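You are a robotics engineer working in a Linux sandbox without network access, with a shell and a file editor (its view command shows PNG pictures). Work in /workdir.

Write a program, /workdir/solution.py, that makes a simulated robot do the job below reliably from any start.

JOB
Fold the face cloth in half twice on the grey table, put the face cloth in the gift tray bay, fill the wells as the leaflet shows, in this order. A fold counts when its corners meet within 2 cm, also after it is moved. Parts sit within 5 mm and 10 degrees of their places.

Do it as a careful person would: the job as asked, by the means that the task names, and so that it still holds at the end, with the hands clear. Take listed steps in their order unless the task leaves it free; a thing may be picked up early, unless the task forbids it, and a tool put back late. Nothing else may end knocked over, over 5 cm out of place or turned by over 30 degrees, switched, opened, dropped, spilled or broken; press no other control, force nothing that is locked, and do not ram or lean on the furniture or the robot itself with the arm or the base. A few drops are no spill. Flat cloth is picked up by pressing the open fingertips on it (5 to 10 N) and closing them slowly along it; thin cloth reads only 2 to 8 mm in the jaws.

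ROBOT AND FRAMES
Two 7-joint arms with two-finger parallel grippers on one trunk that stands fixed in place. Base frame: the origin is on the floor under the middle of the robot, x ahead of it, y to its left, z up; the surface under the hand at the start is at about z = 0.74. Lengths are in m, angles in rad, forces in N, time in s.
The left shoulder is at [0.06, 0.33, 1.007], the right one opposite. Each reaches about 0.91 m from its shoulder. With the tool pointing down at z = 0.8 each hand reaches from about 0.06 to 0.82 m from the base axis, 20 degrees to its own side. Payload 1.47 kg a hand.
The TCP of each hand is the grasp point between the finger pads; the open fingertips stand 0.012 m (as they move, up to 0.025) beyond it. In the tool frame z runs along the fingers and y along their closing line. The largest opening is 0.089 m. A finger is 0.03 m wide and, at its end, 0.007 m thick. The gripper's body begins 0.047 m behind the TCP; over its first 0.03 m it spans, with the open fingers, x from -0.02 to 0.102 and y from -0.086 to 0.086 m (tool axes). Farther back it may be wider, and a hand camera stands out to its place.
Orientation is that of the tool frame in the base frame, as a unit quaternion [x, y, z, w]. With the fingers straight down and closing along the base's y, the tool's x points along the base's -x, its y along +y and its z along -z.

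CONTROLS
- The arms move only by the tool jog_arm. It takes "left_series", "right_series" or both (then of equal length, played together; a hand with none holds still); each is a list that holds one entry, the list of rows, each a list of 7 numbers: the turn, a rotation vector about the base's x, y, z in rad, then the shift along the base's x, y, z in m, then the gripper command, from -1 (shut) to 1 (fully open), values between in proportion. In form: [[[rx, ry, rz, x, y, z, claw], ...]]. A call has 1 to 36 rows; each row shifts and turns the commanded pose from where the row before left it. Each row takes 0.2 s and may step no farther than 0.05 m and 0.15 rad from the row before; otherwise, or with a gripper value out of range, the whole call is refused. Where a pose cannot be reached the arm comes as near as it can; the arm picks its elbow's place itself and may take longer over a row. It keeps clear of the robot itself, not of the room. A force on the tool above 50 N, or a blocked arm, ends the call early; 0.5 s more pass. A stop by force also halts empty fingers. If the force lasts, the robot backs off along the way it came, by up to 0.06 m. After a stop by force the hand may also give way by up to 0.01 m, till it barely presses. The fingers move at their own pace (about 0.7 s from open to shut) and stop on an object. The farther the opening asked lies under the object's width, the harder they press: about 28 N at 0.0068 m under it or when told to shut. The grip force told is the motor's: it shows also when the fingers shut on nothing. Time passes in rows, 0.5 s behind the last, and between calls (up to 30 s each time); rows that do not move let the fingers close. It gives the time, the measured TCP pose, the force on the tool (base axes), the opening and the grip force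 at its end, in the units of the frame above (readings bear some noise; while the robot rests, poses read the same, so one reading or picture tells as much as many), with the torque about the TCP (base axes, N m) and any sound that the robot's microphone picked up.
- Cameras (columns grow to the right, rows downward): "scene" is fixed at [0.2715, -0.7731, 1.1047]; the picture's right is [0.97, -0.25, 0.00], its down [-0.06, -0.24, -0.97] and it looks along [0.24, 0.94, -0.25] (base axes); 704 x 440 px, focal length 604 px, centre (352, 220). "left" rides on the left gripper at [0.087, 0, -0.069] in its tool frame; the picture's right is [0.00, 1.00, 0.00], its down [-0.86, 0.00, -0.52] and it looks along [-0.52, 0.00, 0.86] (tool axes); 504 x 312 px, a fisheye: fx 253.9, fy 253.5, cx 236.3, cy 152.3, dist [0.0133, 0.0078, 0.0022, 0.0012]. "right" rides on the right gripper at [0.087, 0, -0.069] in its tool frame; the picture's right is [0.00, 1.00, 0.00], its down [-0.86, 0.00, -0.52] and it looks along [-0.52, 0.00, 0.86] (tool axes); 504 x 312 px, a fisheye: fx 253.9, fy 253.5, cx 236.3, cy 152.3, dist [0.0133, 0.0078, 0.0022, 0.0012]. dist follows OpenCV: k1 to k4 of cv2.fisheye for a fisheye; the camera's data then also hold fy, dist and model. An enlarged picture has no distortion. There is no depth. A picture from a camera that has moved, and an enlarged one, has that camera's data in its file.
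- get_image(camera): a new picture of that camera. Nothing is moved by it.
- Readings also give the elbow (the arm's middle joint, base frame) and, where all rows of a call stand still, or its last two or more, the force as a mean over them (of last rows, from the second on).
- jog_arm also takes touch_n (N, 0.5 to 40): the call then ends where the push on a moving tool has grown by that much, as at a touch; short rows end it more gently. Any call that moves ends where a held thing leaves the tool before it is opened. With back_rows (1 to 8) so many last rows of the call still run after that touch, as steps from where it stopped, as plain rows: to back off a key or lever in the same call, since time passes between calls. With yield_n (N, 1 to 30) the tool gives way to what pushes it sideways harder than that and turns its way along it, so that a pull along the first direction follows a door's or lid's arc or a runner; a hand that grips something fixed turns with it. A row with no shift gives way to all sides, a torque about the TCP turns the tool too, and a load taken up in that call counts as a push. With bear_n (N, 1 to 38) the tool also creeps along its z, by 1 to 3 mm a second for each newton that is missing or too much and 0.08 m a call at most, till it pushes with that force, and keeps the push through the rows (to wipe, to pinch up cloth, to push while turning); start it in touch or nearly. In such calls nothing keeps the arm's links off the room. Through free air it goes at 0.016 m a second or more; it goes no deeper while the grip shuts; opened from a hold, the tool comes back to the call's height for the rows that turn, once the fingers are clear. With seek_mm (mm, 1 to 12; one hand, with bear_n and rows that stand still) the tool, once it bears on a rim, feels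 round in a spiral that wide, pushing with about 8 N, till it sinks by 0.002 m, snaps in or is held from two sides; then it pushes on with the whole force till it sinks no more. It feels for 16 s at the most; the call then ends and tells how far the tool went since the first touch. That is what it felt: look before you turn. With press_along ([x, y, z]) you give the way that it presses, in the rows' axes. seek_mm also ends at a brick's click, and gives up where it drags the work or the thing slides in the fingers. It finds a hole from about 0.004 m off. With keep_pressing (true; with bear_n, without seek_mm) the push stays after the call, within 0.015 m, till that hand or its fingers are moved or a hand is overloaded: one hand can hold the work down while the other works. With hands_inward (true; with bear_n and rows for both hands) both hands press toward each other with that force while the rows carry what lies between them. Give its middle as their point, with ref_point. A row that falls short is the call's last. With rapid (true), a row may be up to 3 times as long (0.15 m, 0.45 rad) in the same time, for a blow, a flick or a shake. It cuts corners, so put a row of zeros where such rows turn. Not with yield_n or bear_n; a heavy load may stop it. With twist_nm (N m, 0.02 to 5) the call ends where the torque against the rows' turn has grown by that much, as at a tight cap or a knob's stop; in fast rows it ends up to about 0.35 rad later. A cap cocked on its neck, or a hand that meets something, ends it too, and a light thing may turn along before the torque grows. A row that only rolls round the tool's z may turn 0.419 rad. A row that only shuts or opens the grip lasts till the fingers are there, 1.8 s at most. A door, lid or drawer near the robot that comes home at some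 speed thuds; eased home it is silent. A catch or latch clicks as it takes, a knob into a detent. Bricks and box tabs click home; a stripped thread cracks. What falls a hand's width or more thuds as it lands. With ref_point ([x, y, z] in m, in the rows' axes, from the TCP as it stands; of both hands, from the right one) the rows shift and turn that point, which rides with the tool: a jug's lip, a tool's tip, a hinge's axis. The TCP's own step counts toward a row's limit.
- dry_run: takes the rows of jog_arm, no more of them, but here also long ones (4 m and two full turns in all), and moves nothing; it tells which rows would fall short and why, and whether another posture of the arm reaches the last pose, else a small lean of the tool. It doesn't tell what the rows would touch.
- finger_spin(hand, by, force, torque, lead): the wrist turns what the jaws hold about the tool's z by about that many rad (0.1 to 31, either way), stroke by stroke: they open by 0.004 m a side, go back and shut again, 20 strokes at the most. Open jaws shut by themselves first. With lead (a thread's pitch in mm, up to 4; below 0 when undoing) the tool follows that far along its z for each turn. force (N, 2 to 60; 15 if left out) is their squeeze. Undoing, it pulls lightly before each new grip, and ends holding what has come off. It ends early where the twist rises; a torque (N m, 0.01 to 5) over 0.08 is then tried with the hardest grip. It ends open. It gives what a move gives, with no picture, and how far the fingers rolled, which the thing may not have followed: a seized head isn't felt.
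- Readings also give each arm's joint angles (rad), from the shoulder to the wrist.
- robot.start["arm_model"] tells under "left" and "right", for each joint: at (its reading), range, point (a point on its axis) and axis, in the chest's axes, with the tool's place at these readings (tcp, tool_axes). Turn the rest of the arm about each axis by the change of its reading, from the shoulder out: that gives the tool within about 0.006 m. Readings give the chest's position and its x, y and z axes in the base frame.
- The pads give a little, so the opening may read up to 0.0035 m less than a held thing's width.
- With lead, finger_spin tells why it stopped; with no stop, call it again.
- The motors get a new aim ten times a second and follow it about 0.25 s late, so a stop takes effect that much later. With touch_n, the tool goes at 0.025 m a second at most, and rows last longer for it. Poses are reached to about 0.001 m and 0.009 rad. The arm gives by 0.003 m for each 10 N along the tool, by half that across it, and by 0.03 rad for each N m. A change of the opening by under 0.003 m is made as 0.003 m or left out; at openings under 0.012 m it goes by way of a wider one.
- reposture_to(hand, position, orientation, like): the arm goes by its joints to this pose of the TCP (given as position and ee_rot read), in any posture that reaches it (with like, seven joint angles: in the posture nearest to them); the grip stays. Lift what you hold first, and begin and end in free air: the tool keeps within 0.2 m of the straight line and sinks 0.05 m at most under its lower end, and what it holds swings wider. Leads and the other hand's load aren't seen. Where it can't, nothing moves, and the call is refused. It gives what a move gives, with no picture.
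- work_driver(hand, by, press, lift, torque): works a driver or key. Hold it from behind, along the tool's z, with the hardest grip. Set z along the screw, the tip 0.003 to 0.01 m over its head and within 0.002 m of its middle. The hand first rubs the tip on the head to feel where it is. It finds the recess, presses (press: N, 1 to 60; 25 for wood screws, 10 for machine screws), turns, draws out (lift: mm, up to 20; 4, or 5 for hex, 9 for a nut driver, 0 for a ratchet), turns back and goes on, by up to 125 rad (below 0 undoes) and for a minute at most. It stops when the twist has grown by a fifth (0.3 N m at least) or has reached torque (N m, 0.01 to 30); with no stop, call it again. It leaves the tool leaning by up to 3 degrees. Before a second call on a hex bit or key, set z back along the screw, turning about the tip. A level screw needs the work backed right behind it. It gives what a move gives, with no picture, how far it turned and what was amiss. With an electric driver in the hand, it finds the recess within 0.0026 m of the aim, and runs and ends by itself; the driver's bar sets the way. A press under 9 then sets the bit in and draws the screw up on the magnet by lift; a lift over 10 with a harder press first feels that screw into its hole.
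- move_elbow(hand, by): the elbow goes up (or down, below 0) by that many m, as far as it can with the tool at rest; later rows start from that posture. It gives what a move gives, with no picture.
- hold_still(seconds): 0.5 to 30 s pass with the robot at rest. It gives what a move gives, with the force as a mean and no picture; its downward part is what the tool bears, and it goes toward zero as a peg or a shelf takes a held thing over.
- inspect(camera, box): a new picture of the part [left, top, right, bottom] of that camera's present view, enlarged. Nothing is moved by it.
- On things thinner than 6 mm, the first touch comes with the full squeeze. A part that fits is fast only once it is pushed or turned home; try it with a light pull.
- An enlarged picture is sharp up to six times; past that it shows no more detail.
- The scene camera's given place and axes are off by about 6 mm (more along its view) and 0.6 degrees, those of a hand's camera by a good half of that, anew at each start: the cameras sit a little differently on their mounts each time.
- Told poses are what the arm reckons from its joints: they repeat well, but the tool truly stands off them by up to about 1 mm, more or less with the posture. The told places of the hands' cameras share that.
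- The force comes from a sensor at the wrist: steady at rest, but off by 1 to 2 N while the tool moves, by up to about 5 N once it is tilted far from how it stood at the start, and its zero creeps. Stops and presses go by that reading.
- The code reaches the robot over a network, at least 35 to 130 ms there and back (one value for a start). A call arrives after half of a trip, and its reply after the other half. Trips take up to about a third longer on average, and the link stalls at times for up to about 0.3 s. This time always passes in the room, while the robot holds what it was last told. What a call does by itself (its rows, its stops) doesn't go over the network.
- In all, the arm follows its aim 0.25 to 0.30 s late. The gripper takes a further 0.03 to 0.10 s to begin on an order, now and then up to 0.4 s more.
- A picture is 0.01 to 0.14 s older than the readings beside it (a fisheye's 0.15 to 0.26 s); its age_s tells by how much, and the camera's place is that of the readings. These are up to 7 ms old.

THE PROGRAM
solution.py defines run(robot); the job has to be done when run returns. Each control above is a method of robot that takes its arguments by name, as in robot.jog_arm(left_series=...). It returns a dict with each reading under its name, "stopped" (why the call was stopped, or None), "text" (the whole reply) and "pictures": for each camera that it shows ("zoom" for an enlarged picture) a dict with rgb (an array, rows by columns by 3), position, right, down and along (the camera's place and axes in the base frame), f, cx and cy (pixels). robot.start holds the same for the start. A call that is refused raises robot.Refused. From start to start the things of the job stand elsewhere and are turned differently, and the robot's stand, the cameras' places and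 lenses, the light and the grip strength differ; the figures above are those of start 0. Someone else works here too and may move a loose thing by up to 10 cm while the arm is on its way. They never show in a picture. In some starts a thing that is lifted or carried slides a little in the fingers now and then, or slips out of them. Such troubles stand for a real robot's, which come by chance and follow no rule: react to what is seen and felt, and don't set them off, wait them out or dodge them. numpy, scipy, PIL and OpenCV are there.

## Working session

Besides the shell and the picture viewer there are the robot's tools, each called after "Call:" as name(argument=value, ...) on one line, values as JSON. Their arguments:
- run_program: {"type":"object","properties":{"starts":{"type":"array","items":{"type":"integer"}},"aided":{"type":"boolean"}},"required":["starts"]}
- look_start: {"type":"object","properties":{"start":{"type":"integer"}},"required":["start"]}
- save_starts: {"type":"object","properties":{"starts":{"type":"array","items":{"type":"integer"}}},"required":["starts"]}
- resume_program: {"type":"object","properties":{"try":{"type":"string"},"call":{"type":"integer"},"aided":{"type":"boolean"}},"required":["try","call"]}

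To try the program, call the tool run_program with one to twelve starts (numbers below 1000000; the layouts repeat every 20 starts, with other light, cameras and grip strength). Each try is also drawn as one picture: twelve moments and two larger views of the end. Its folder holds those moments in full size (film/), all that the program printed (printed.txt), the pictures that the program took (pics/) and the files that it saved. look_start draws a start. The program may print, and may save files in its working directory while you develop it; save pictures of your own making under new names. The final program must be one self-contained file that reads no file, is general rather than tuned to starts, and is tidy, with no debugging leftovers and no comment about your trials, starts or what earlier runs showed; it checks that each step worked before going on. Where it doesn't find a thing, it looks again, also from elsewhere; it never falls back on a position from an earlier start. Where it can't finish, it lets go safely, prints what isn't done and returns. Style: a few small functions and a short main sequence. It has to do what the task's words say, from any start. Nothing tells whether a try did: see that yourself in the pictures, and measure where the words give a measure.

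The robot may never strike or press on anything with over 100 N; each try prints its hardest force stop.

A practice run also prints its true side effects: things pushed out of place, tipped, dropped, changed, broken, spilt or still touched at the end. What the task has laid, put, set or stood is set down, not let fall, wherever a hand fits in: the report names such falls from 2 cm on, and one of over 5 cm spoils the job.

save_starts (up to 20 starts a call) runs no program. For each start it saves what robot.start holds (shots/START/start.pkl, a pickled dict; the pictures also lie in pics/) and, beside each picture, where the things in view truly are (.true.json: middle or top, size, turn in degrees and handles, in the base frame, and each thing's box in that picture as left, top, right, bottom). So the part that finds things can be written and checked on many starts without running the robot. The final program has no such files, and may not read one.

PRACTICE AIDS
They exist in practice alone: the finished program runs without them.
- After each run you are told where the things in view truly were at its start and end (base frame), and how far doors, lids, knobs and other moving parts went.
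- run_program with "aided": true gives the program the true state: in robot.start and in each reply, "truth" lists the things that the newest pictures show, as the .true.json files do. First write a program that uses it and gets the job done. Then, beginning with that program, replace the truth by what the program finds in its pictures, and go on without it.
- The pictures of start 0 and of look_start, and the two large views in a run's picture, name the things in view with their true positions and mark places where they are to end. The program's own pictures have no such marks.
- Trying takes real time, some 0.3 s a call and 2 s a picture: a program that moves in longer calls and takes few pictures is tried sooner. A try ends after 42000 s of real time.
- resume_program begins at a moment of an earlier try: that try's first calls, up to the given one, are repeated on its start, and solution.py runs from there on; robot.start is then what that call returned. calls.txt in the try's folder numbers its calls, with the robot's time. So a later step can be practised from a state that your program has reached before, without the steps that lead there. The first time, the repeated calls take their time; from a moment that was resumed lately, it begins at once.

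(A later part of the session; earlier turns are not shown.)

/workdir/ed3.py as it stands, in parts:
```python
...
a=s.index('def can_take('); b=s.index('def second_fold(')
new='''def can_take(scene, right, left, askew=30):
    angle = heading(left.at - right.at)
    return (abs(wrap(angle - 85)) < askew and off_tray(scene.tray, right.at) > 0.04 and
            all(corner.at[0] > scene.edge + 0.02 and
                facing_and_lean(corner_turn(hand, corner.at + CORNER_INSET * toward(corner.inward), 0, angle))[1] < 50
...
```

Call:
run_program(starts=[200,201,202,203,204,205,206,207,208,209,210,214])

```text
start 200: the program ran to its end; ended at 464 s after 290 calls; force stops 0; side effects: none; picture: runs/031_start200/film.png
truly, at the start (base frame, m): face cloth middle [0.56, 0.334, 0.76], its own corners [[0.576, 0.407, 0.743], [0.504, 0.344, 0.743], [0.536, 0.193, 0.743], [0.662, 0.394, 0.744]], 36% lying open; grey table top [0.709, 0.311, 0.74], turned -90.0 degrees; gift tray bay top [0.626, 0.091, 0.744], turned -90.0 degrees; yellow guest soap middle [0.447, 0.114, 0.752], turned 146.0 degrees; orange guest soap middle [0.39, 0.038, 0.752], turned 7.0 degrees; red guest soap middle [0.371, 0.165, 0.752], turned -144.0 degrees; purple guest soap middle [0.429, -0.128, 0.752], turned -21.0 degrees; blue guest soap middle [0.405, -0.046, 0.752], turned -168.0 degrees; green guest soap middle [0.49, -0.047, 0.752], turned 87.0 degrees; bath oil vial middle [0.432, 0.182, 0.774], turned 108.0 degrees; bath oil vial middle [0.367, -0.132, 0.774], turned -144.0 degrees; lip balm stick middle [0.492, 0.181, 0.772], turned 75.0 degrees; lip balm stick middle [0.473, 0.042, 0.772], turned -123.0 degrees; lip balm stick middle [0.347, -0.022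, 0.772], turned 83.0 degrees; gift tray middle [0.626, 0.013, 0.752], turned -90.0 degrees; teal t-shirt middle [0.762, 0.54, 0.775], its own corners (two of the hem, then the upper outer ends) [[0.681, 0.546, 0.742], [0.758, 0.561, 0.742], [0.778, 0.443, 0.741], [0.702, 0.614, 0.743]], the middle of its top edge [0.841, 0.485, 0.741], 17% lying open
truly, at the end (base frame, m): face cloth middle [0.624, 0.093, 0.757], its own corners [[0.687, 0.15, 0.747], [0.684, 0.155, 0.767], [0.687, 0.167, 0.763], [0.689, 0.16, 0.757]], 27% lying open; grey table top [0.709, 0.311, 0.74], turned -90.0 degrees; gift tray bay top [0.627, 0.091, 0.744], turned -90.0 degrees; yellow guest soap middle [0.686, -0.031, 0.756], turned 146.0 degrees; orange guest soap middle [0.628, -0.032, 0.756], turned -58.0 degrees; red guest soap middle [0.566, -0.031, 0.756], turned -89.0 degrees; purple guest soap middle [0.687, -0.086, 0.756], turned -31.0 degrees; blue guest soap middle [0.628, -0.087, 0.756], turned -153.0 degrees; green guest soap middle [0.567, -0.086, 0.756], turned 85.0 degrees; bath oil vial middle [0.662, -0.135, 0.778], turned 107.0 degrees; bath oil vial middle [0.701, -0.135, 0.778], turned -144.0 degrees; lip balm stick middle [0.551, -0.137, 0.776], turned 75.0 degrees; lip balm stick middle [0.622, -0.135, 0.776], turned -123.0 degrees; lip balm stick middle [0.586, -0.135, 0.776], turned 82.0 degrees; blue soap strip middle [0.599, -0.41, 0.747], turned 0.0 degrees; red soap strip middle [0.599, -0.454, 0.747], turned 1.0 degrees

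start 201: the program ran to its end; ended at 441 s after 276 calls; force stops 0; side effects: none; picture: runs/031_start201/film.png
truly, at the start (base frame, m): face cloth middle [0.66, 0.234, 0.76], its own corners [[0.676, 0.307, 0.743], [0.604, 0.244, 0.743], [0.636, 0.093, 0.743], [0.762, 0.294, 0.744]], 36% lying open; grey table top [0.809, 0.211, 0.74], turned -90.0 degrees; gift tray bay top [0.726, -0.009, 0.744], turned -90.0 degrees; yellow guest soap middle [0.579, 0.034, 0.752], turned 156.0 degrees; orange guest soap middle [0.525, -0.276, 0.752], turned 79.0 degrees; red guest soap middle [0.568, 0.101, 0.752], turned -31.0 degrees; purple guest soap middle [0.497, 0.105, 0.752], turned -23.0 degrees; blue guest soap middle [0.516, -0.14, 0.752], turned 87.0 degrees; green guest soap middle [0.54, -0.044, 0.752], turned -143.0 degrees; bath oil vial middle [0.569, -0.222, 0.774], turned 165.0 degrees; bath oil vial middle [0.47, -0.245, 0.774], turned 148.0 degrees; lip balm stick middle [0.568, -0.128, 0.772], turned 81.0 degrees; lip balm stick middle [0.463, -0.183, 0.772], turned -126.0 degrees; lip balm stick middle [0.463, -0.071, 0.772], turned 82.0 degrees; gift tray middle [0.726, -0.087, 0.752], turned -90.0 degrees; yellow soap strip middle [0.699, -0.336, 0.747], turned -1.0 degrees
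truly, at the end (base frame, m): face cloth middle [0.728, -0.005, 0.756], its own corners [[0.791, 0.059, 0.748], [0.787, 0.054, 0.767], [0.79, 0.067, 0.762], [0.789, 0.067, 0.754]], 27% lying open; grey table top [0.809, 0.211, 0.74], turned -90.0 degrees; gift tray bay top [0.726, -0.009, 0.744], turned -90.0 degrees; yellow guest soap middle [0.786, -0.131, 0.756], turned 150.0 degrees; orange guest soap middle [0.725, -0.131, 0.756], turned 63.0 degrees; red guest soap middle [0.666, -0.131, 0.756], turned -1.0 degrees; purple guest soap middle [0.787, -0.186, 0.756], turned -27.0 degrees; blue guest soap middle [0.726, -0.186, 0.756], turned 96.0 degrees; green guest soap middle [0.668, -0.186, 0.756], turned -149.0 degrees; bath oil vial middle [0.8, -0.234, 0.778], turned 167.0 degrees; bath oil vial middle [0.759, -0.234, 0.778], turned 148.0 degrees; lip balm stick middle [0.722, -0.236, 0.776], turned 81.0 degrees; lip balm stick middle [0.687, -0.235, 0.776], turned -116.0 degrees; lip balm stick middle [0.651, -0.236, 0.776], turned 83.0 degrees; green soap strip middle [0.699, -0.423, 0.747], turned 1.0 degrees; orange soap strip middle [0.699, -0.466, 0.747], turned -1.0 degrees

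start 202: the program ran to its end; ended at 443 s after 280 calls; force stops 0; side effects: none; picture: runs/031_start202/film.png
truly, at the start (base frame, m): face cloth middle [0.61, 0.284, 0.76], its own corners [[0.626, 0.357, 0.743], [0.554, 0.294, 0.743], [0.586, 0.143, 0.743], [0.712, 0.344, 0.744]], 36% lying open; grey table top [0.759, 0.261, 0.74], turned -90.0 degrees; gift tray bay top [0.676, 0.041, 0.744], turned -90.0 degrees; yellow guest soap middle [0.409, 0.197, 0.752], turned 153.0 degrees; orange guest soap middle [0.458, 0.011, 0.752], turned 97.0 degrees; red guest soap middle [0.521, 0.134, 0.752], turned 71.0 degrees; purple guest soap middle [0.533, -0.155, 0.752], turned 90.0 degrees; blue guest soap middle [0.467, -0.161, 0.752], turned 133.0 degrees; green guest soap middle [0.528, -0.061, 0.752], turned -51.0 degrees; bath oil vial middle [0.436, 0.096, 0.774], turned -52.0 degrees; bath oil vial middle [0.423, -0.103, 0.774], turned 77.0 degrees; lip balm stick middle [0.435, -0.046, 0.772], turned 33.0 degrees; lip balm stick middle [0.508, -0.003, 0.772], turned -85.0 degrees; lip balm stick middle [0.47, -0.1, 0.772], turned 134.0 degrees; yellow soap strip middle [0.649, -0.286, 0.747], turned -1.0 degrees; gift tray middle [0.676, -0.037, 0.752], turned -90.0 degrees
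truly, at the end (base frame, m): face cloth middle [0.68, 0.044, 0.756], its own corners [[0.742, 0.109, 0.748], [0.743, 0.102, 0.767], [0.742, 0.116, 0.763], [0.738, 0.116, 0.756]], 27% lying open; grey table top [0.759, 0.261, 0.74], turned -90.0 degrees; gift tray bay top [0.676, 0.041, 0.744], turned -90.0 degrees; yellow guest soap middle [0.736, -0.082, 0.756], turned 178.0 degrees; orange guest soap middle [0.677, -0.082, 0.756], turned 81.0 degrees; red guest soap middle [0.616, -0.082, 0.756], turned 62.0 degrees; purple guest soap middle [0.736, -0.136, 0.756], turned 90.0 degrees; blue guest soap middle [0.677, -0.137, 0.756], turned 172.0 degrees; green guest soap middle [0.615, -0.137, 0.756], turned -31.0 degrees; bath oil vial middle [0.71, -0.186, 0.778], turned -48.0 degrees; bath oil vial middle [0.751, -0.186, 0.778], turned 77.0 degrees; lip balm stick middle [0.601, -0.187, 0.776], turned 33.0 degrees; lip balm stick middle [0.635, -0.187, 0.776], turned -85.0 degrees; lip balm stick middle [0.672, -0.187, 0.776], turned 134.0 degrees; orange soap strip middle [0.649, -0.416, 0.747], turned -1.0 degrees; blue soap strip middle [0.649, -0.46, 0.747], turned 0.0 degrees

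start 203: the program ran to its end; ended at 518 s after 353 calls; force stops 0; side effects: none; picture: runs/031_start203/film.png
truly, at the start (base frame, m): face cloth middle [0.61, 0.384, 0.76], its own corners [[0.626, 0.457, 0.743], [0.554, 0.394, 0.743], [0.586, 0.243, 0.743], [0.712, 0.444, 0.744]], 36% lying open; grey table top [0.759, 0.361, 0.74], turned -90.0 degrees; gift tray bay top [0.676, 0.141, 0.744], turned -90.0 degrees; yellow guest soap middle [0.463, 0.241, 0.752], turned -67.0 degrees; orange guest soap middle [0.444, -0.084, 0.752], turned -134.0 degrees; red guest soap middle [0.509, 0.168, 0.752], turned 169.0 degrees; purple guest soap middle [0.524, 0.06, 0.752], turned 170.0 degrees; blue guest soap middle [0.428, 0.052, 0.752], turned -47.0 degrees; green guest soap middle [0.528, 0.244, 0.752], turned -91.0 degrees; bath oil vial middle [0.411, 0.139, 0.774], turned 178.0 degrees; bath oil vial middle [0.436, -0.019, 0.774], turned 98.0 degrees; lip balm stick middle [0.4, 0.233, 0.772], turned -170.0 degrees; lip balm stick middle [0.442, 0.181, 0.772], turned -96.0 degrees; lip balm stick middle [0.479, -0.017, 0.772], turned 16.0 degrees; gift tray middle [0.676, 0.063, 0.752], turned -90.0 degrees; yellow soap strip middle [0.649, -0.186, 0.747], turned -1.0 degrees
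truly, at the end (base frame, m): face cloth middle [0.675, 0.14, 0.757], its own corners [[0.736, 0.205, 0.748], [0.739, 0.2, 0.768], [0.737, 0.214, 0.763], [0.733, 0.211, 0.756]], 26% lying open; grey table top [0.759, 0.361, 0.74], turned -90.0 degrees; gift tray bay top [0.677, 0.141, 0.744], turned -90.0 degrees; yellow guest soap middle [0.739, 0.019, 0.756], turned -56.0 degrees; orange guest soap middle [0.679, 0.018, 0.756], turned -178.0 degrees; red guest soap middle [0.618, 0.019, 0.756], turned 149.0 degrees; purple guest soap middle [0.738, -0.036, 0.756], turned 168.0 degrees; blue guest soap middle [0.679, -0.037, 0.756], turned -93.0 degrees; green guest soap middle [0.619, -0.037, 0.756], turned -121.0 degrees; bath oil vial middle [0.711, -0.084, 0.778], turned 173.0 degrees; bath oil vial middle [0.752, -0.085, 0.778], turned 97.0 degrees; lip balm stick middle [0.639, -0.085, 0.776], turned -170.0 degrees; lip balm stick middle [0.603, -0.085, 0.776], turned -96.0 degrees; lip balm stick middle [0.675, -0.085, 0.776], turned 16.0 degrees; green soap strip middle [0.649, -0.447, 0.747], turned -1.0 degrees; red soap strip middle [0.649, -0.403, 0.747], turned 1.0 degrees

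start 204: the program ran to its end; ended at 467 s after 320 calls; force stops 0; side effects: none; picture: runs/031_start204/film.png
truly, at the start (base frame, m): face cloth middle [0.51, 0.184, 0.76], its own corners [[0.526, 0.257, 0.743], [0.454, 0.194, 0.743], [0.486, 0.043, 0.743], [0.612, 0.244, 0.744]], 36% lying open; grey table top [0.659, 0.161, 0.74], turned -90.0 degrees; gift tray bay top [0.576, -0.059, 0.744], turned -90.0 degrees; yellow guest soap middle [0.304, 0.12, 0.752], turned 173.0 degrees; orange guest soap middle [0.34, -0.091, 0.752], turned 80.0 degrees; red guest soap middle [0.394, -0.003, 0.752], turned 126.0 degrees; purple guest soap middle [0.425, -0.269, 0.752], turned 109.0 degrees; blue guest soap middle [0.35, -0.251, 0.752], turned -59.0 degrees; green guest soap middle [0.406, -0.13, 0.752], turned -99.0 degrees; bath oil vial middle [0.4, -0.071, 0.774], turned -99.0 degrees; bath oil vial middle [0.326, -0.311, 0.774], turned 28.0 degrees; lip balm stick middle [0.397, -0.183, 0.772], turned 25.0 degrees; lip balm stick middle [0.355, -0.148, 0.772], turned -122.0 degrees; lip balm stick middle [0.45, -0.201, 0.772], turned -94.0 degrees; yellow soap strip middle [0.549, -0.386, 0.747], turned -1.0 degrees; gift tray middle [0.576, -0.137, 0.752], turned -90.0 degrees
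truly, at the end (base frame, m): face cloth middle [0.576, -0.055, 0.756], its own corners [[0.638, 0.009, 0.747], [0.638, 0.002, 0.767], [0.639, 0.016, 0.762], [0.637, 0.015, 0.753]], 26% lying open; grey table top [0.659, 0.161, 0.74], turned -90.0 degrees; gift tray bay top [0.576, -0.059, 0.744], turned -90.0 degrees; yellow guest soap middle [0.637, -0.182, 0.756], turned 177.0 degrees; orange guest soap middle [0.577, -0.182, 0.756], turned 26.0 degrees; red guest soap middle [0.516, -0.181, 0.761], turned -179.0 degrees; purple guest soap middle [0.637, -0.237, 0.756], turned 90.0 degrees; blue guest soap middle [0.577, -0.237, 0.756], turned -89.0 degrees; green guest soap middle [0.518, -0.238, 0.756], turned -155.0 degrees; bath oil vial middle [0.611, -0.287, 0.778], turned -100.0 degrees; bath oil vial middle [0.652, -0.285, 0.778], turned 27.0 degrees; lip balm stick middle [0.536, -0.285, 0.776], turned 25.0 degrees; lip balm stick middle [0.5, -0.286, 0.776], turned -122.0 degrees; lip balm stick middle [0.572, -0.286, 0.776], turned -94.0 degrees; purple soap strip middle [0.549, -0.43, 0.747], turned 0.0 degrees; yellow soap strip middle [0.549, -0.386, 0.747], turned -1.0 degrees

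start 205: the program ran to its end; ended at 586 s after 421 calls; force stops 0; side effects: none; picture: runs/031_start205/film.png
truly, at the start (base frame, m): face cloth middle [0.66, 0.334, 0.76], its own corners [[0.676, 0.407, 0.743], [0.604, 0.344, 0.743], [0.636, 0.192, 0.743], [0.762, 0.394, 0.744]], 36% lying open; grey table top [0.809, 0.311, 0.74], turned -90.0 degrees; gift tray bay top [0.726, 0.09, 0.744], turned -90.0 degrees; yellow guest soap middle [0.449, 0.199, 0.752], turned -61.0 degrees; orange guest soap middle [0.483, 0.058, 0.752], turned 109.0 degrees; red guest soap middle [0.527, 0.186, 0.752], turned 51.0 degrees; purple guest soap middle [0.5, -0.134, 0.752], turned 105.0 degrees; blue guest soap middle [0.58, 0.029, 0.752], turned -26.0 degrees; green guest soap middle [0.569, -0.048, 0.752], turned -19.0 degrees; bath oil vial middle [0.53, 0.118, 0.774], turned -94.0 degrees; bath oil vial middle [0.505, -0.079, 0.774], turned -17.0 degrees; lip balm stick middle [0.487, 0.116, 0.772], turned -113.0 degrees; lip balm stick middle [0.557, -0.124, 0.772], turned 95.0 degrees; lip balm stick middle [0.505, -0.008, 0.772], turned 20.0 degrees
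truly, at the end (base frame, m): face cloth middle [0.725, 0.099, 0.756], its own corners [[0.783, 0.17, 0.748], [0.791, 0.154, 0.767], [0.787, 0.171, 0.762], [0.782, 0.174, 0.757]], 26% lying open; grey table top [0.809, 0.311, 0.74], turned -90.0 degrees; gift tray bay top [0.727, 0.091, 0.744], turned -90.0 degrees; yellow guest soap middle [0.788, -0.031, 0.756], turned -58.0 degrees; orange guest soap middle [0.728, -0.032, 0.756], turned 29.0 degrees; red guest soap middle [0.668, -0.032, 0.756], turned 1.0 degrees; purple guest soap middle [0.787, -0.087, 0.756], turned 55.0 degrees; blue guest soap middle [0.727, -0.087, 0.756], turned -31.0 degrees; green guest soap middle [0.668, -0.087, 0.756], turned -29.0 degrees; bath oil vial middle [0.761, -0.136, 0.778], turned -95.0 degrees; bath oil vial middle [0.801, -0.135, 0.778], turned -17.0 degrees; lip balm stick middle [0.651, -0.135, 0.776], turned -113.0 degrees; lip balm stick middle [0.723, -0.135, 0.776], turned 95.0 degrees; lip balm stick middle [0.688, -0.136, 0.776], turned 20.0 degrees; blue soap strip middle [0.699, -0.41, 0.747], turned 0.0 degrees; red soap strip middle [0.699, -0.454, 0.747], turned 1.0 degrees

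start 206: the program ran to its end; ended at 479 s after 303 calls; force stops 0; side effects: none; picture: runs/031_start206/film.png
truly, at the start (base frame, m): face cloth middle [0.66, 0.334, 0.76], its own corners [[0.676, 0.407, 0.743], [0.604, 0.344, 0.743], [0.636, 0.193, 0.743], [0.762, 0.394, 0.744]], 36% lying open; grey table top [0.809, 0.311, 0.74], turned -90.0 degrees; gift tray bay top [0.726, 0.091, 0.744], turned -90.0 degrees; yellow guest soap middle [0.476, 0.134, 0.752], turned 97.0 degrees; orange guest soap middle [0.54, 0.046, 0.752], turned -81.0 degrees; red guest soap middle [0.571, 0.127, 0.752], turned -24.0 degrees; purple guest soap middle [0.586, -0.137, 0.752], turned -163.0 degrees; blue guest soap middle [0.459, -0.03, 0.752], turned 6.0 degrees; green guest soap middle [0.557, -0.02, 0.752], turned -103.0 degrees; bath oil vial middle [0.53, -0.085, 0.774], turned 2.0 degrees; bath oil vial middle [0.457, -0.141, 0.774], turned 156.0 degrees; lip balm stick middle [0.555, 0.197, 0.772], turned 36.0 degrees; lip balm stick middle [0.511, -0.165, 0.772], turned -50.0 degrees; lip balm stick middle [0.462, 0.083, 0.772], turned -50.0 degrees; yellow soap strip middle [0.699, -0.236, 0.747], turned -1.0 degrees; purple soap strip middle [0.699, -0.279, 0.747], turned 0.0 degrees
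truly, at the end (base frame, m): face cloth middle [0.728, 0.098, 0.756], its own corners [[0.79, 0.161, 0.747], [0.787, 0.155, 0.767], [0.79, 0.168, 0.765], [0.789, 0.169, 0.758]], 27% lying open; grey table top [0.809, 0.311, 0.74], turned -90.0 degrees; gift tray bay top [0.726, 0.091, 0.744], turned -90.0 degrees; yellow guest soap middle [0.787, -0.03, 0.761], turned 53.0 degrees; orange guest soap middle [0.726, -0.031, 0.756], turned -56.0 degrees; red guest soap middle [0.667, -0.031, 0.756], turned -28.0 degrees; purple guest soap middle [0.787, -0.086, 0.756], turned -152.0 degrees; blue guest soap middle [0.728, -0.087, 0.756], turned 1.0 degrees; green guest soap middle [0.668, -0.086, 0.756], turned -122.0 degrees; bath oil vial middle [0.801, -0.134, 0.778], turned 2.0 degrees; bath oil vial middle [0.761, -0.134, 0.778], turned 156.0 degrees; lip balm stick middle [0.652, -0.135, 0.776], turned 32.0 degrees; lip balm stick middle [0.723, -0.136, 0.776], turned -48.0 degrees; lip balm stick middle [0.687, -0.135, 0.776], turned -49.0 degrees; blue soap strip middle [0.699, -0.41, 0.747], turned 0.0 degrees; red soap strip middle [0.699, -0.453, 0.747], turned 1.0 degrees

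start 207: the program ran to its end; ended at 434 s after 274 calls; force stops 0; side effects: none; picture: runs/031_start207/film.png
truly, at the start (base frame, m): face cloth middle [0.56, 0.284, 0.76], its own corners [[0.576, 0.357, 0.743], [0.504, 0.294, 0.743], [0.536, 0.143, 0.743], [0.662, 0.344, 0.744]], 36% lying open; grey table top [0.709, 0.261, 0.74], turned -90.0 degrees; gift tray bay top [0.626, 0.041, 0.744], turned -90.0 degrees; yellow guest soap middle [0.475, 0.143, 0.752], turned -92.0 degrees; orange guest soap middle [0.374, -0.003, 0.752], turned -148.0 degrees; red guest soap middle [0.407, 0.144, 0.752], turned 48.0 degrees; purple guest soap middle [0.473, -0.158, 0.752], turned 107.0 degrees; blue guest soap middle [0.41, -0.125, 0.752], turned 88.0 degrees; green guest soap middle [0.479, 0.007, 0.752], turned 90.0 degrees; bath oil vial middle [0.424, 0.071, 0.774], turned -85.0 degrees; bath oil vial middle [0.365, -0.183, 0.774], turned 40.0 degrees; lip balm stick middle [0.459, -0.042, 0.772], turned 154.0 degrees; lip balm stick middle [0.43, 0.016, 0.772], turned -109.0 degrees; lip balm stick middle [0.4, -0.076, 0.772], turned 54.0 degrees; yellow soap strip middle [0.599, -0.286, 0.747], turned -1.0 degrees; purple soap strip middle [0.599, -0.33, 0.747], turned 0.0 degrees
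truly, at the end (base frame, m): face cloth middle [0.626, 0.044, 0.756], its own corners [[0.689, 0.107, 0.747], [0.686, 0.101, 0.767], [0.69, 0.114, 0.764], [0.689, 0.112, 0.758]], 26% lying open; grey table top [0.709, 0.261, 0.74], turned -90.0 degrees; gift tray bay top [0.627, 0.041, 0.744], turned -90.0 degrees; yellow guest soap middle [0.687, -0.082, 0.756], turned -92.0 degrees; orange guest soap middle [0.626, -0.083, 0.756], turned -117.0 degrees; red guest soap middle [0.566, -0.082, 0.756], turned 88.0 degrees; purple guest soap middle [0.688, -0.137, 0.756], turned 117.0 degrees; blue guest soap middle [0.629, -0.137, 0.756], turned 27.0 degrees; green guest soap middle [0.568, -0.137, 0.756], turned 61.0 degrees; bath oil vial middle [0.661, -0.185, 0.778], turned -84.0 degrees; bath oil vial middle [0.701, -0.184, 0.778], turned 41.0 degrees; lip balm stick middle [0.624, -0.185, 0.776], turned 154.0 degrees; lip balm stick middle [0.551, -0.185, 0.776], turned -109.0 degrees; lip balm stick middle [0.588, -0.185, 0.776], turned 54.0 degrees; orange soap strip middle [0.599, -0.417, 0.747], turned -1.0 degrees; blue soap strip middle [0.599, -0.46, 0.747], turned 0.0 degrees

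start 208: the program ran to its end; ended at 574 s after 374 calls; force stops 0; side effects: none; picture: runs/031_start208/film.png
truly, at the start (base frame, m): face cloth middle [0.61, 0.234, 0.76], its own corners [[0.626, 0.307, 0.743], [0.554, 0.244, 0.743], [0.586, 0.093, 0.743], [0.712, 0.294, 0.744]], 36% lying open; grey table top [0.759, 0.211, 0.74], turned -90.0 degrees; gift tray bay top [0.676, -0.009, 0.744], turned -90.0 degrees; yellow guest soap middle [0.492, 0.019, 0.752], turned 163.0 degrees; orange guest soap middle [0.412, -0.001, 0.752], turned 79.0 degrees; red guest soap middle [0.521, 0.103, 0.752], turned 167.0 degrees; purple guest soap middle [0.441, -0.249, 0.752], turned -121.0 degrees; blue guest soap middle [0.433, -0.171, 0.752], turned -123.0 degrees; green guest soap middle [0.484, -0.107, 0.752], turned 81.0 degrees; bath oil vial middle [0.405, 0.172, 0.774], turned -11.0 degrees; bath oil vial middle [0.512, -0.037, 0.774], turned -44.0 degrees; lip balm stick middle [0.521, -0.229, 0.772], turned -156.0 degrees; lip balm stick middle [0.533, -0.104, 0.772], turned 28.0 degrees; lip balm stick middle [0.427, -0.096, 0.772], turned 53.0 degrees; yellow soap strip middle [0.649, -0.336, 0.747], turned -1.0 degrees; gift tray middle [0.676, -0.087, 0.752], turned -90.0 degrees
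truly, at the end (base frame, m): face cloth middle [0.679, -0.006, 0.756], its own corners [[0.743, 0.056, 0.748], [0.738, 0.053, 0.767], [0.741, 0.067, 0.763], [0.739, 0.066, 0.755]], 27% lying open; grey table top [0.759, 0.211, 0.74], turned -90.0 degrees; gift tray bay top [0.676, -0.009, 0.744], turned -90.0 degrees; yellow guest soap middle [0.737, -0.131, 0.756], turned 177.0 degrees; orange guest soap middle [0.676, -0.131, 0.756], turned 29.0 degrees; red guest soap middle [0.614, -0.13, 0.756], turned -177.0 degrees; purple guest soap middle [0.736, -0.186, 0.756], turned -121.0 degrees; blue guest soap middle [0.676, -0.186, 0.756], turned -87.0 degrees; green guest soap middle [0.616, -0.186, 0.756], turned 62.0 degrees; bath oil vial middle [0.71, -0.235, 0.778], turned -8.0 degrees; bath oil vial middle [0.75, -0.235, 0.778], turned -45.0 degrees; lip balm stick middle [0.672, -0.237, 0.776], turned -156.0 degrees; lip balm stick middle [0.635, -0.234, 0.776], turned 28.0 degrees; lip balm stick middle [0.601, -0.236, 0.776], turned 53.0 degrees; green soap strip middle [0.649, -0.423, 0.747], turned 1.0 degrees; orange soap strip middle [0.649, -0.466, 0.747], turned -1.0 degrees

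start 209: the program ran to its end; ended at 498 s after 343 calls; force stops 0; side effects: none; picture: runs/031_start209/film.png
truly, at the start (base frame, m): face cloth middle [0.56, 0.284, 0.76], its own corners [[0.576, 0.357, 0.743], [0.504, 0.294, 0.743], [0.536, 0.143, 0.743], [0.662, 0.344, 0.744]], 36% lying open; grey table top [0.709, 0.261, 0.74], turned -90.0 degrees; gift tray bay top [0.626, 0.041, 0.744], turned -90.0 degrees; yellow guest soap middle [0.485, 0.047, 0.752], turned 71.0 degrees; orange guest soap middle [0.379, -0.011, 0.752], turned -50.0 degrees; red guest soap middle [0.346, 0.123, 0.752], turned 153.0 degrees; purple guest soap middle [0.48, -0.149, 0.752], turned -2.0 degrees; blue guest soap middle [0.412, -0.16, 0.752], turned 104.0 degrees; green guest soap middle [0.423, -0.085, 0.752], turned -86.0 degrees; bath oil vial middle [0.419, 0.132, 0.774], turned 90.0 degrees; bath oil vial middle [0.351, -0.117, 0.774], turned -85.0 degrees; lip balm stick middle [0.486, 0.152, 0.772], turned -148.0 degrees; lip balm stick middle [0.472, 0.104, 0.772], turned -137.0 degrees; lip balm stick middle [0.478, -0.075, 0.772], turned 31.0 degrees; yellow soap strip middle [0.599, -0.286, 0.747], turned -1.0 degrees; purple soap strip middle [0.599, -0.33, 0.747], turned 0.0 degrees
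truly, at the end (base frame, m): face cloth middle [0.628, 0.051, 0.756], its own corners [[0.694, 0.114, 0.75], [0.687, 0.107, 0.767], [0.691, 0.122, 0.762], [0.69, 0.121, 0.755]], 26% lying open; grey table top [0.709, 0.261, 0.74], turned -90.0 degrees; gift tray bay top [0.626, 0.041, 0.744], turned -90.0 degrees; yellow guest soap middle [0.686, -0.082, 0.756], turned 96.0 degrees; orange guest soap middle [0.626, -0.082, 0.756], turned -61.0 degrees; red guest soap middle [0.567, -0.083, 0.756], turned 153.0 degrees; purple guest soap middle [0.685, -0.137, 0.756], turned 27.0 degrees; blue guest soap middle [0.626, -0.137, 0.756], turned 117.0 degrees; green guest soap middle [0.568, -0.138, 0.756], turned -120.0 degrees; bath oil vial middle [0.661, -0.187, 0.778], turned 90.0 degrees; bath oil vial middle [0.7, -0.186, 0.778], turned -85.0 degrees; lip balm stick middle [0.586, -0.187, 0.776], turned 172.0 degrees; lip balm stick middle [0.55, -0.187, 0.776], turned -136.0 degrees; lip balm stick middle [0.623, -0.187, 0.776], turned 31.0 degrees; orange soap strip middle [0.599, -0.417, 0.747], turned -1.0 degrees; blue soap strip middle [0.599, -0.46, 0.747], turned 0.0 degrees

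start 210: the program ran to its end; ended at 444 s after 297 calls; force stops 0; side effects: none; picture: runs/031_start210/film.png
truly, at the start (base frame, m): face cloth middle [0.51, 0.234, 0.76], its own corners [[0.526, 0.307, 0.743], [0.454, 0.244, 0.743], [0.486, 0.093, 0.743], [0.612, 0.294, 0.744]], 36% lying open; grey table top [0.659, 0.211, 0.74], turned -90.0 degrees; gift tray bay top [0.576, -0.009, 0.744], turned -90.0 degrees; yellow guest soap middle [0.422, 0.025, 0.752], turned 76.0 degrees; orange guest soap middle [0.343, 0.006, 0.752], turned -145.0 degrees; red guest soap middle [0.357, 0.084, 0.752], turned 97.0 degrees; purple guest soap middle [0.422, -0.217, 0.752], turned -167.0 degrees; blue guest soap middle [0.359, -0.186, 0.752], turned 91.0 degrees; green guest soap middle [0.365, -0.107, 0.752], turned 85.0 degrees; bath oil vial middle [0.442, 0.105, 0.774], turned 73.0 degrees; bath oil vial middle [0.405, -0.052, 0.774], turned -52.0 degrees; lip balm stick middle [0.307, 0.151, 0.772], turned 24.0 degrees; lip balm stick middle [0.305, -0.262, 0.772], turned 177.0 degrees; lip balm stick middle [0.303, -0.137, 0.772], turned -89.0 degrees; gift tray middle [0.576, -0.087, 0.752], turned -90.0 degrees; yellow soap strip middle [0.549, -0.336, 0.747], turned -1.0 degrees
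truly, at the end (base frame, m): face cloth middle [0.576, -0.005, 0.756], its own corners [[0.642, 0.059, 0.748], [0.639, 0.054, 0.767], [0.634, 0.069, 0.764], [0.631, 0.068, 0.757]], 26% lying open; grey table top [0.659, 0.211, 0.74], turned -90.0 degrees; gift tray bay top [0.576, -0.009, 0.744], turned -90.0 degrees; yellow guest soap middle [0.635, -0.132, 0.756], turned 57.0 degrees; orange guest soap middle [0.575, -0.132, 0.756], turned -89.0 degrees; red guest soap middle [0.515, -0.132, 0.756], turned 92.0 degrees; purple guest soap middle [0.636, -0.188, 0.756], turned -151.0 degrees; blue guest soap middle [0.576, -0.187, 0.756], turned 92.0 degrees; green guest soap middle [0.516, -0.187, 0.756], turned 84.0 degrees; bath oil vial middle [0.611, -0.235, 0.778], turned 72.0 degrees; bath oil vial middle [0.651, -0.235, 0.778], turned -52.0 degrees; lip balm stick middle [0.572, -0.236, 0.776], turned 39.0 degrees; lip balm stick middle [0.537, -0.236, 0.776], turned 178.0 degrees; lip balm stick middle [0.501, -0.236, 0.776], turned -87.0 degrees; green soap strip middle [0.549, -0.423, 0.747], turned 1.0 degrees; orange soap strip middle [0.549, -0.467, 0.747], turned -1.0 degrees

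start 214: the program ran to its end; ended at 738 s after 487 calls; force stops 0; side effects: none; picture: runs/031_start214/film.png
truly, at the start (base frame, m): face cloth middle [0.553, 0.189, 0.772], its own corners [[0.578, 0.255, 0.743], [0.504, 0.194, 0.743], [0.539, 0.093, 0.743], [0.658, 0.201, 0.747]], 25% lying open; grey table top [0.709, 0.161, 0.74], turned -90.0 degrees; gift tray bay top [0.626, -0.059, 0.744], turned -90.0 degrees; yellow guest soap middle [0.476, -0.069, 0.752], turned 111.0 degrees; orange guest soap middle [0.39, -0.091, 0.752], turned 90.0 degrees; red guest soap middle [0.445, 0.015, 0.752], turned -143.0 degrees; purple guest soap middle [0.483, -0.287, 0.752], turned 118.0 degrees; blue guest soap middle [0.391, -0.21, 0.752], turned -103.0 degrees; green guest soap middle [0.451, -0.157, 0.752], turned 92.0 degrees; bath oil vial middle [0.366, -0.035, 0.774], turned -174.0 degrees; bath oil vial middle [0.407, -0.265, 0.774], turned -51.0 degrees; lip balm stick middle [0.393, 0.009, 0.772], turned 87.0 degrees; lip balm stick middle [0.466, -0.233, 0.772], turned -18.0 degrees; yellow soap strip middle [0.599, -0.386, 0.747], turned -1.0 degrees; purple soap strip middle [0.599, -0.43, 0.747], turned 0.0 degrees; gift tray middle [0.626, -0.137, 0.752], turned -90.0 degrees
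truly, at the end (base frame, m): face cloth middle [0.623, -0.046, 0.756], its own corners [[0.676, 0.031, 0.752], [0.676, 0.027, 0.765], [0.689, 0.014, 0.766], [0.682, 0.028, 0.747]], 26% lying open; grey table top [0.709, 0.161, 0.74], turned -90.0 degrees; gift tray bay top [0.626, -0.059, 0.744], turned -90.0 degrees; yellow guest soap middle [0.687, -0.181, 0.756], turned 92.0 degrees; orange guest soap middle [0.625, -0.181, 0.756], turned 157.0 degrees; red guest soap middle [0.566, -0.181, 0.756], turned -153.0 degrees; purple guest soap middle [0.687, -0.236, 0.756], turned 92.0 degrees; blue guest soap middle [0.626, -0.236, 0.756], turned -62.0 degrees; green guest soap middle [0.567, -0.237, 0.756], turned 94.0 degrees; bath oil vial middle [0.661, -0.285, 0.778], turned 171.0 degrees; bath oil vial middle [0.699, -0.286, 0.778], turned -24.0 degrees; lip balm stick middle [0.551, -0.285, 0.776], turned 87.0 degrees; lip balm stick middle [0.623, -0.286, 0.776], turned 77.0 degrees; lip balm stick middle [0.586, -0.286, 0.776], turned -14.0 degrees; purple soap strip middle [0.599, -0.43, 0.747], turned 0.0 degrees; yellow soap strip middle [0.599, -0.386, 0.747], turned -1.0 degrees
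```

```bash
cd /workdir; ls runs/031_start204 runs/031_start204/film; ls runs/031_start204/pics | head -5; ls runs/031_start204/pics | wc -l; cat runs/031_start20*/printed.txt; head -c 1500 runs/031_start204/calls.txt
```

```text
runs/031_start204:
calls.txt
film
film.png
pics
printed.txt
solution.py

runs/031_start204/film:
00_0s.png
01_26s.png
02_50s.png
03_74s.png
04_97s.png
05_127s.png
06_152s.png
07_197s.png
08_247s.png
09_306s.png
10_386s.png
11_467s.png
000_left.json
000_left.png
000_right.json
000_right.png
000_scene.json
118
1 3.3 s jog_arm
2 6.5 s jog_arm
3 7.5 s hold_still
4 7.6 s inspect
5 9.6 s jog_arm
6 10.7 s hold_still
7 10.7 s inspect
8 13.5 s jog_arm
9 14.6 s hold_still
10 14.6 s inspect
11 16.6 s jog_arm
12 17.7 s hold_still
13 17.8 s inspect
14 19.4 s jog_arm
15 20.4 s hold_still
16 20.5 s inspect
17 22.6 s jog_arm
18 23.6 s hold_still
19 23.7 s inspect
20 25.8 s jog_arm
21 27.0 s jog_arm
22 29.2 s reposture_to
23 30.4 s jog_arm
24 31.5 s hold_still
25 31.5 s inspect
26 34.3 s jog_arm
27 36.5 s jog_arm
28 37.5 s hold_still
29 37.6 s inspect
30 39.6 s jog_arm
31 40.6 s hold_still
32 40.7 s inspect
33 43.1 s jog_arm
34 46.9 s jog_arm
35 48.0 s hold_still
36 48.0 s inspect
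37 49.7 s jog_arm
38 52.4 s jog_arm
39 53.5 s hold_still
40 53.5 s inspect
41 55.5 s jog_arm
42 56.7 s jog_arm
43 58.3 s jog_arm
44 59.8 s jog_arm
45 62.4 s jog_arm
46 63.9 s jog_arm
47 65.6 s jog_arm
48 68.1 s jog_arm
49 69.7 s jog_arm
50 70.8 s hold_still
51 70.8 s inspect
52 72.9 s jog_arm
53 74.3 s jog_arm
54 76.2 s jog_arm
55 79.1 s jog_arm
56 80.9 s jog_arm
57 83.4 s jog_arm
58 85.4 s jog_arm
59 86.5 s hold_still
60 86.5 s inspect
61 89.8 s jog_arm
62 91.0 s jog_arm
63 92.0 s hold_still
64 92.1 s inspect
65 93.3 s jog_arm
66 94.8 s jog_arm
67 96.3 s jog_arm
68 97.4 s hold_still
69 97.4 s inspect
70 98.7 s jog_arm
71 100.0 s jog_arm
72 102.4 s jog_arm
73 105.5 s jog_arm
74 108.1 s jog_arm
75 112.8 s jog_arm
76 114.4 s jog_arm
77 115.5 s hold_still
78 115.5 s inspect
79 116.6 s hold_still
80 116.7 s inspect
81 118.9# notes
```

View /workdir/runs/031_start204/film.png

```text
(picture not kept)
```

```bash
cd /workdir; ls runs/031_start204/pics | tail -8;  ls runs/031_start206/pics | tail -8; python - <<'E'
import glob,cv2,numpy as np
ims=[]
for s in (204,206):
    f=sorted(glob.glob(f'runs/031_start{s}/pics/*.png'))[-3:]
    row=[cv2.imread(x) for x in f]
    print([r.shape for r in row])
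    row=[cv2.resize(r,(640,int(640*r.shape[0]/r.shape[1]))) for r in row]
    h=max(r.shape[0] for r in row)
    ims.append(np.hstack([np.pad(r,((0,h-r.shape[0]),(0,0),(0,0))) for r in row]))
cv2.imwrite('v/a.png',np.vstack(ims))
E
sed -n 125,175p runs/031_start204/calls.txt | tr '\n' ';'; echo; sed -n 135,200p runs/031_start206/calls.txt | tr '\n' ';'
```

```text
341_zoom.json
341_zoom.png
353_zoom.json
353_zoom.png
356_zoom.json
356_zoom.png
359_zoom.json
359_zoom.png
324_zoom.json
324_zoom.png
336_zoom.json
336_zoom.png
339_zoom.json
339_zoom.png
342_zoom.json
342_zoom.png
[(504, 504, 3), (504, 504, 3), (504, 504, 3)]
[(504, 504, 3), (504, 504, 3), (504, 504, 3)]
125 195.7 s jog_arm;126 197.4 s jog_arm;127 198.4 s jog_arm;128 202.3 s jog_arm;129 203.5 s jog_arm;130 205.3 s jog_arm;131 206.7 s jog_arm;132 208.0 s jog_arm;133 209.9 s jog_arm;134 211.3 s jog_arm;135 213.7 s jog_arm;136 214.9 s jog_arm;137 215.9 s hold_still;138 216.0 s inspect;139 217.7 s jog_arm;140 218.8 s hold_still;141 218.8 s inspect;142 221.7 s jog_arm;143 222.8 s jog_arm;144 224.4 s jog_arm;145 225.9 s jog_arm;146 230.4 s jog_arm;147 231.6 s jog_arm;148 233.8 s jog_arm;149 236.2 s jog_arm;150 237.4 s jog_arm;151 238.6 s jog_arm;152 241.3 s reposture_to;153 243.2 s jog_arm;154 244.3 s hold_still;155 244.4 s inspect;156 246.7 s jog_arm;157 247.7 s hold_still;158 247.8 s inspect;159 249.2 s jog_arm;160 250.3 s jog_arm;161 251.9 s jog_arm;162 253.4 s jog_arm;163 259.7 s jog_arm;164 260.9 s jog_arm;165 263.1 s jog_arm;166 264.7 s jog_arm;167 266.4 s jog_arm;168 267.5 s hold_still;169 267.5 s inspect;170 269.3 s jog_arm;171 270.3 s hold_still;172 270.4 s inspect;173 271.7 s jog_arm;174 272.9 s jog_arm;175 274.4 s jog_arm;
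135 230.7 s jog_arm;136 231.8 s hold_still;137 231.9 s inspect;138 233.2 s jog_arm;139 234.5 s jog_arm;140 236.4 s jog_arm;141 237.5 s jog_arm;142 241.6 s jog_arm;143 242.9 s jog_arm;144 245.3 s jog_arm;145 247.0 s jog_arm;146 248.3 s jog_arm;147 249.4 s hold_still;148 249.6 s inspect;149 251.4 s jog_arm;150 252.5 s hold_still;151 252.7 s inspect;152 254.0 s jog_arm;153 255.3 s jog_arm;154 256.9 s jog_arm;155 258.6 s jog_arm;156 263.8 s jog_arm;157 266.3 s jog_arm;158 268.8 s jog_arm;159 269.9 s hold_still;160 270.1 s inspect;161 272.2 s jog_arm;162 273.4 s hold_still;163 273.5 s inspect;164 275.3 s jog_arm;165 276.4 s hold_still;166 276.6 s inspect;167 278.8 s jog_arm;168 279.9 s hold_still;169 280.1 s inspect;170 282.1 s jog_arm;171 283.2 s hold_still;172 283.4 s inspect;173 286.3 s jog_arm;174 287.4 s hold_still;175 287.6 s inspect;176 289.6 s jog_arm;177 290.8 s hold_still;178 290.9 s inspect;179 294.0 s jog_arm;180 295.1 s hold_still;181 295.3 s inspect;182 296.7 s jog_arm;183 297.8 s hold_still;184 298.0 s inspect;185 299.3 s jog_arm;186 300.6 s jog_arm;187 302.2 s jog_arm;188 303.3 s jog_arm;189 306.4 s jog_arm;190 307.7 s jog_arm;191 309.7 s jog_arm;192 311.2 s jog_arm;193 312.9 s jog_arm;194 314.2 s jog_arm;195 315.3 s hold_still;196 315.5 s inspect;197 317.4 s jog_arm;198 318.6 s hold_still;199 318.7 s inspect;200 320.3 s jog_arm;
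```

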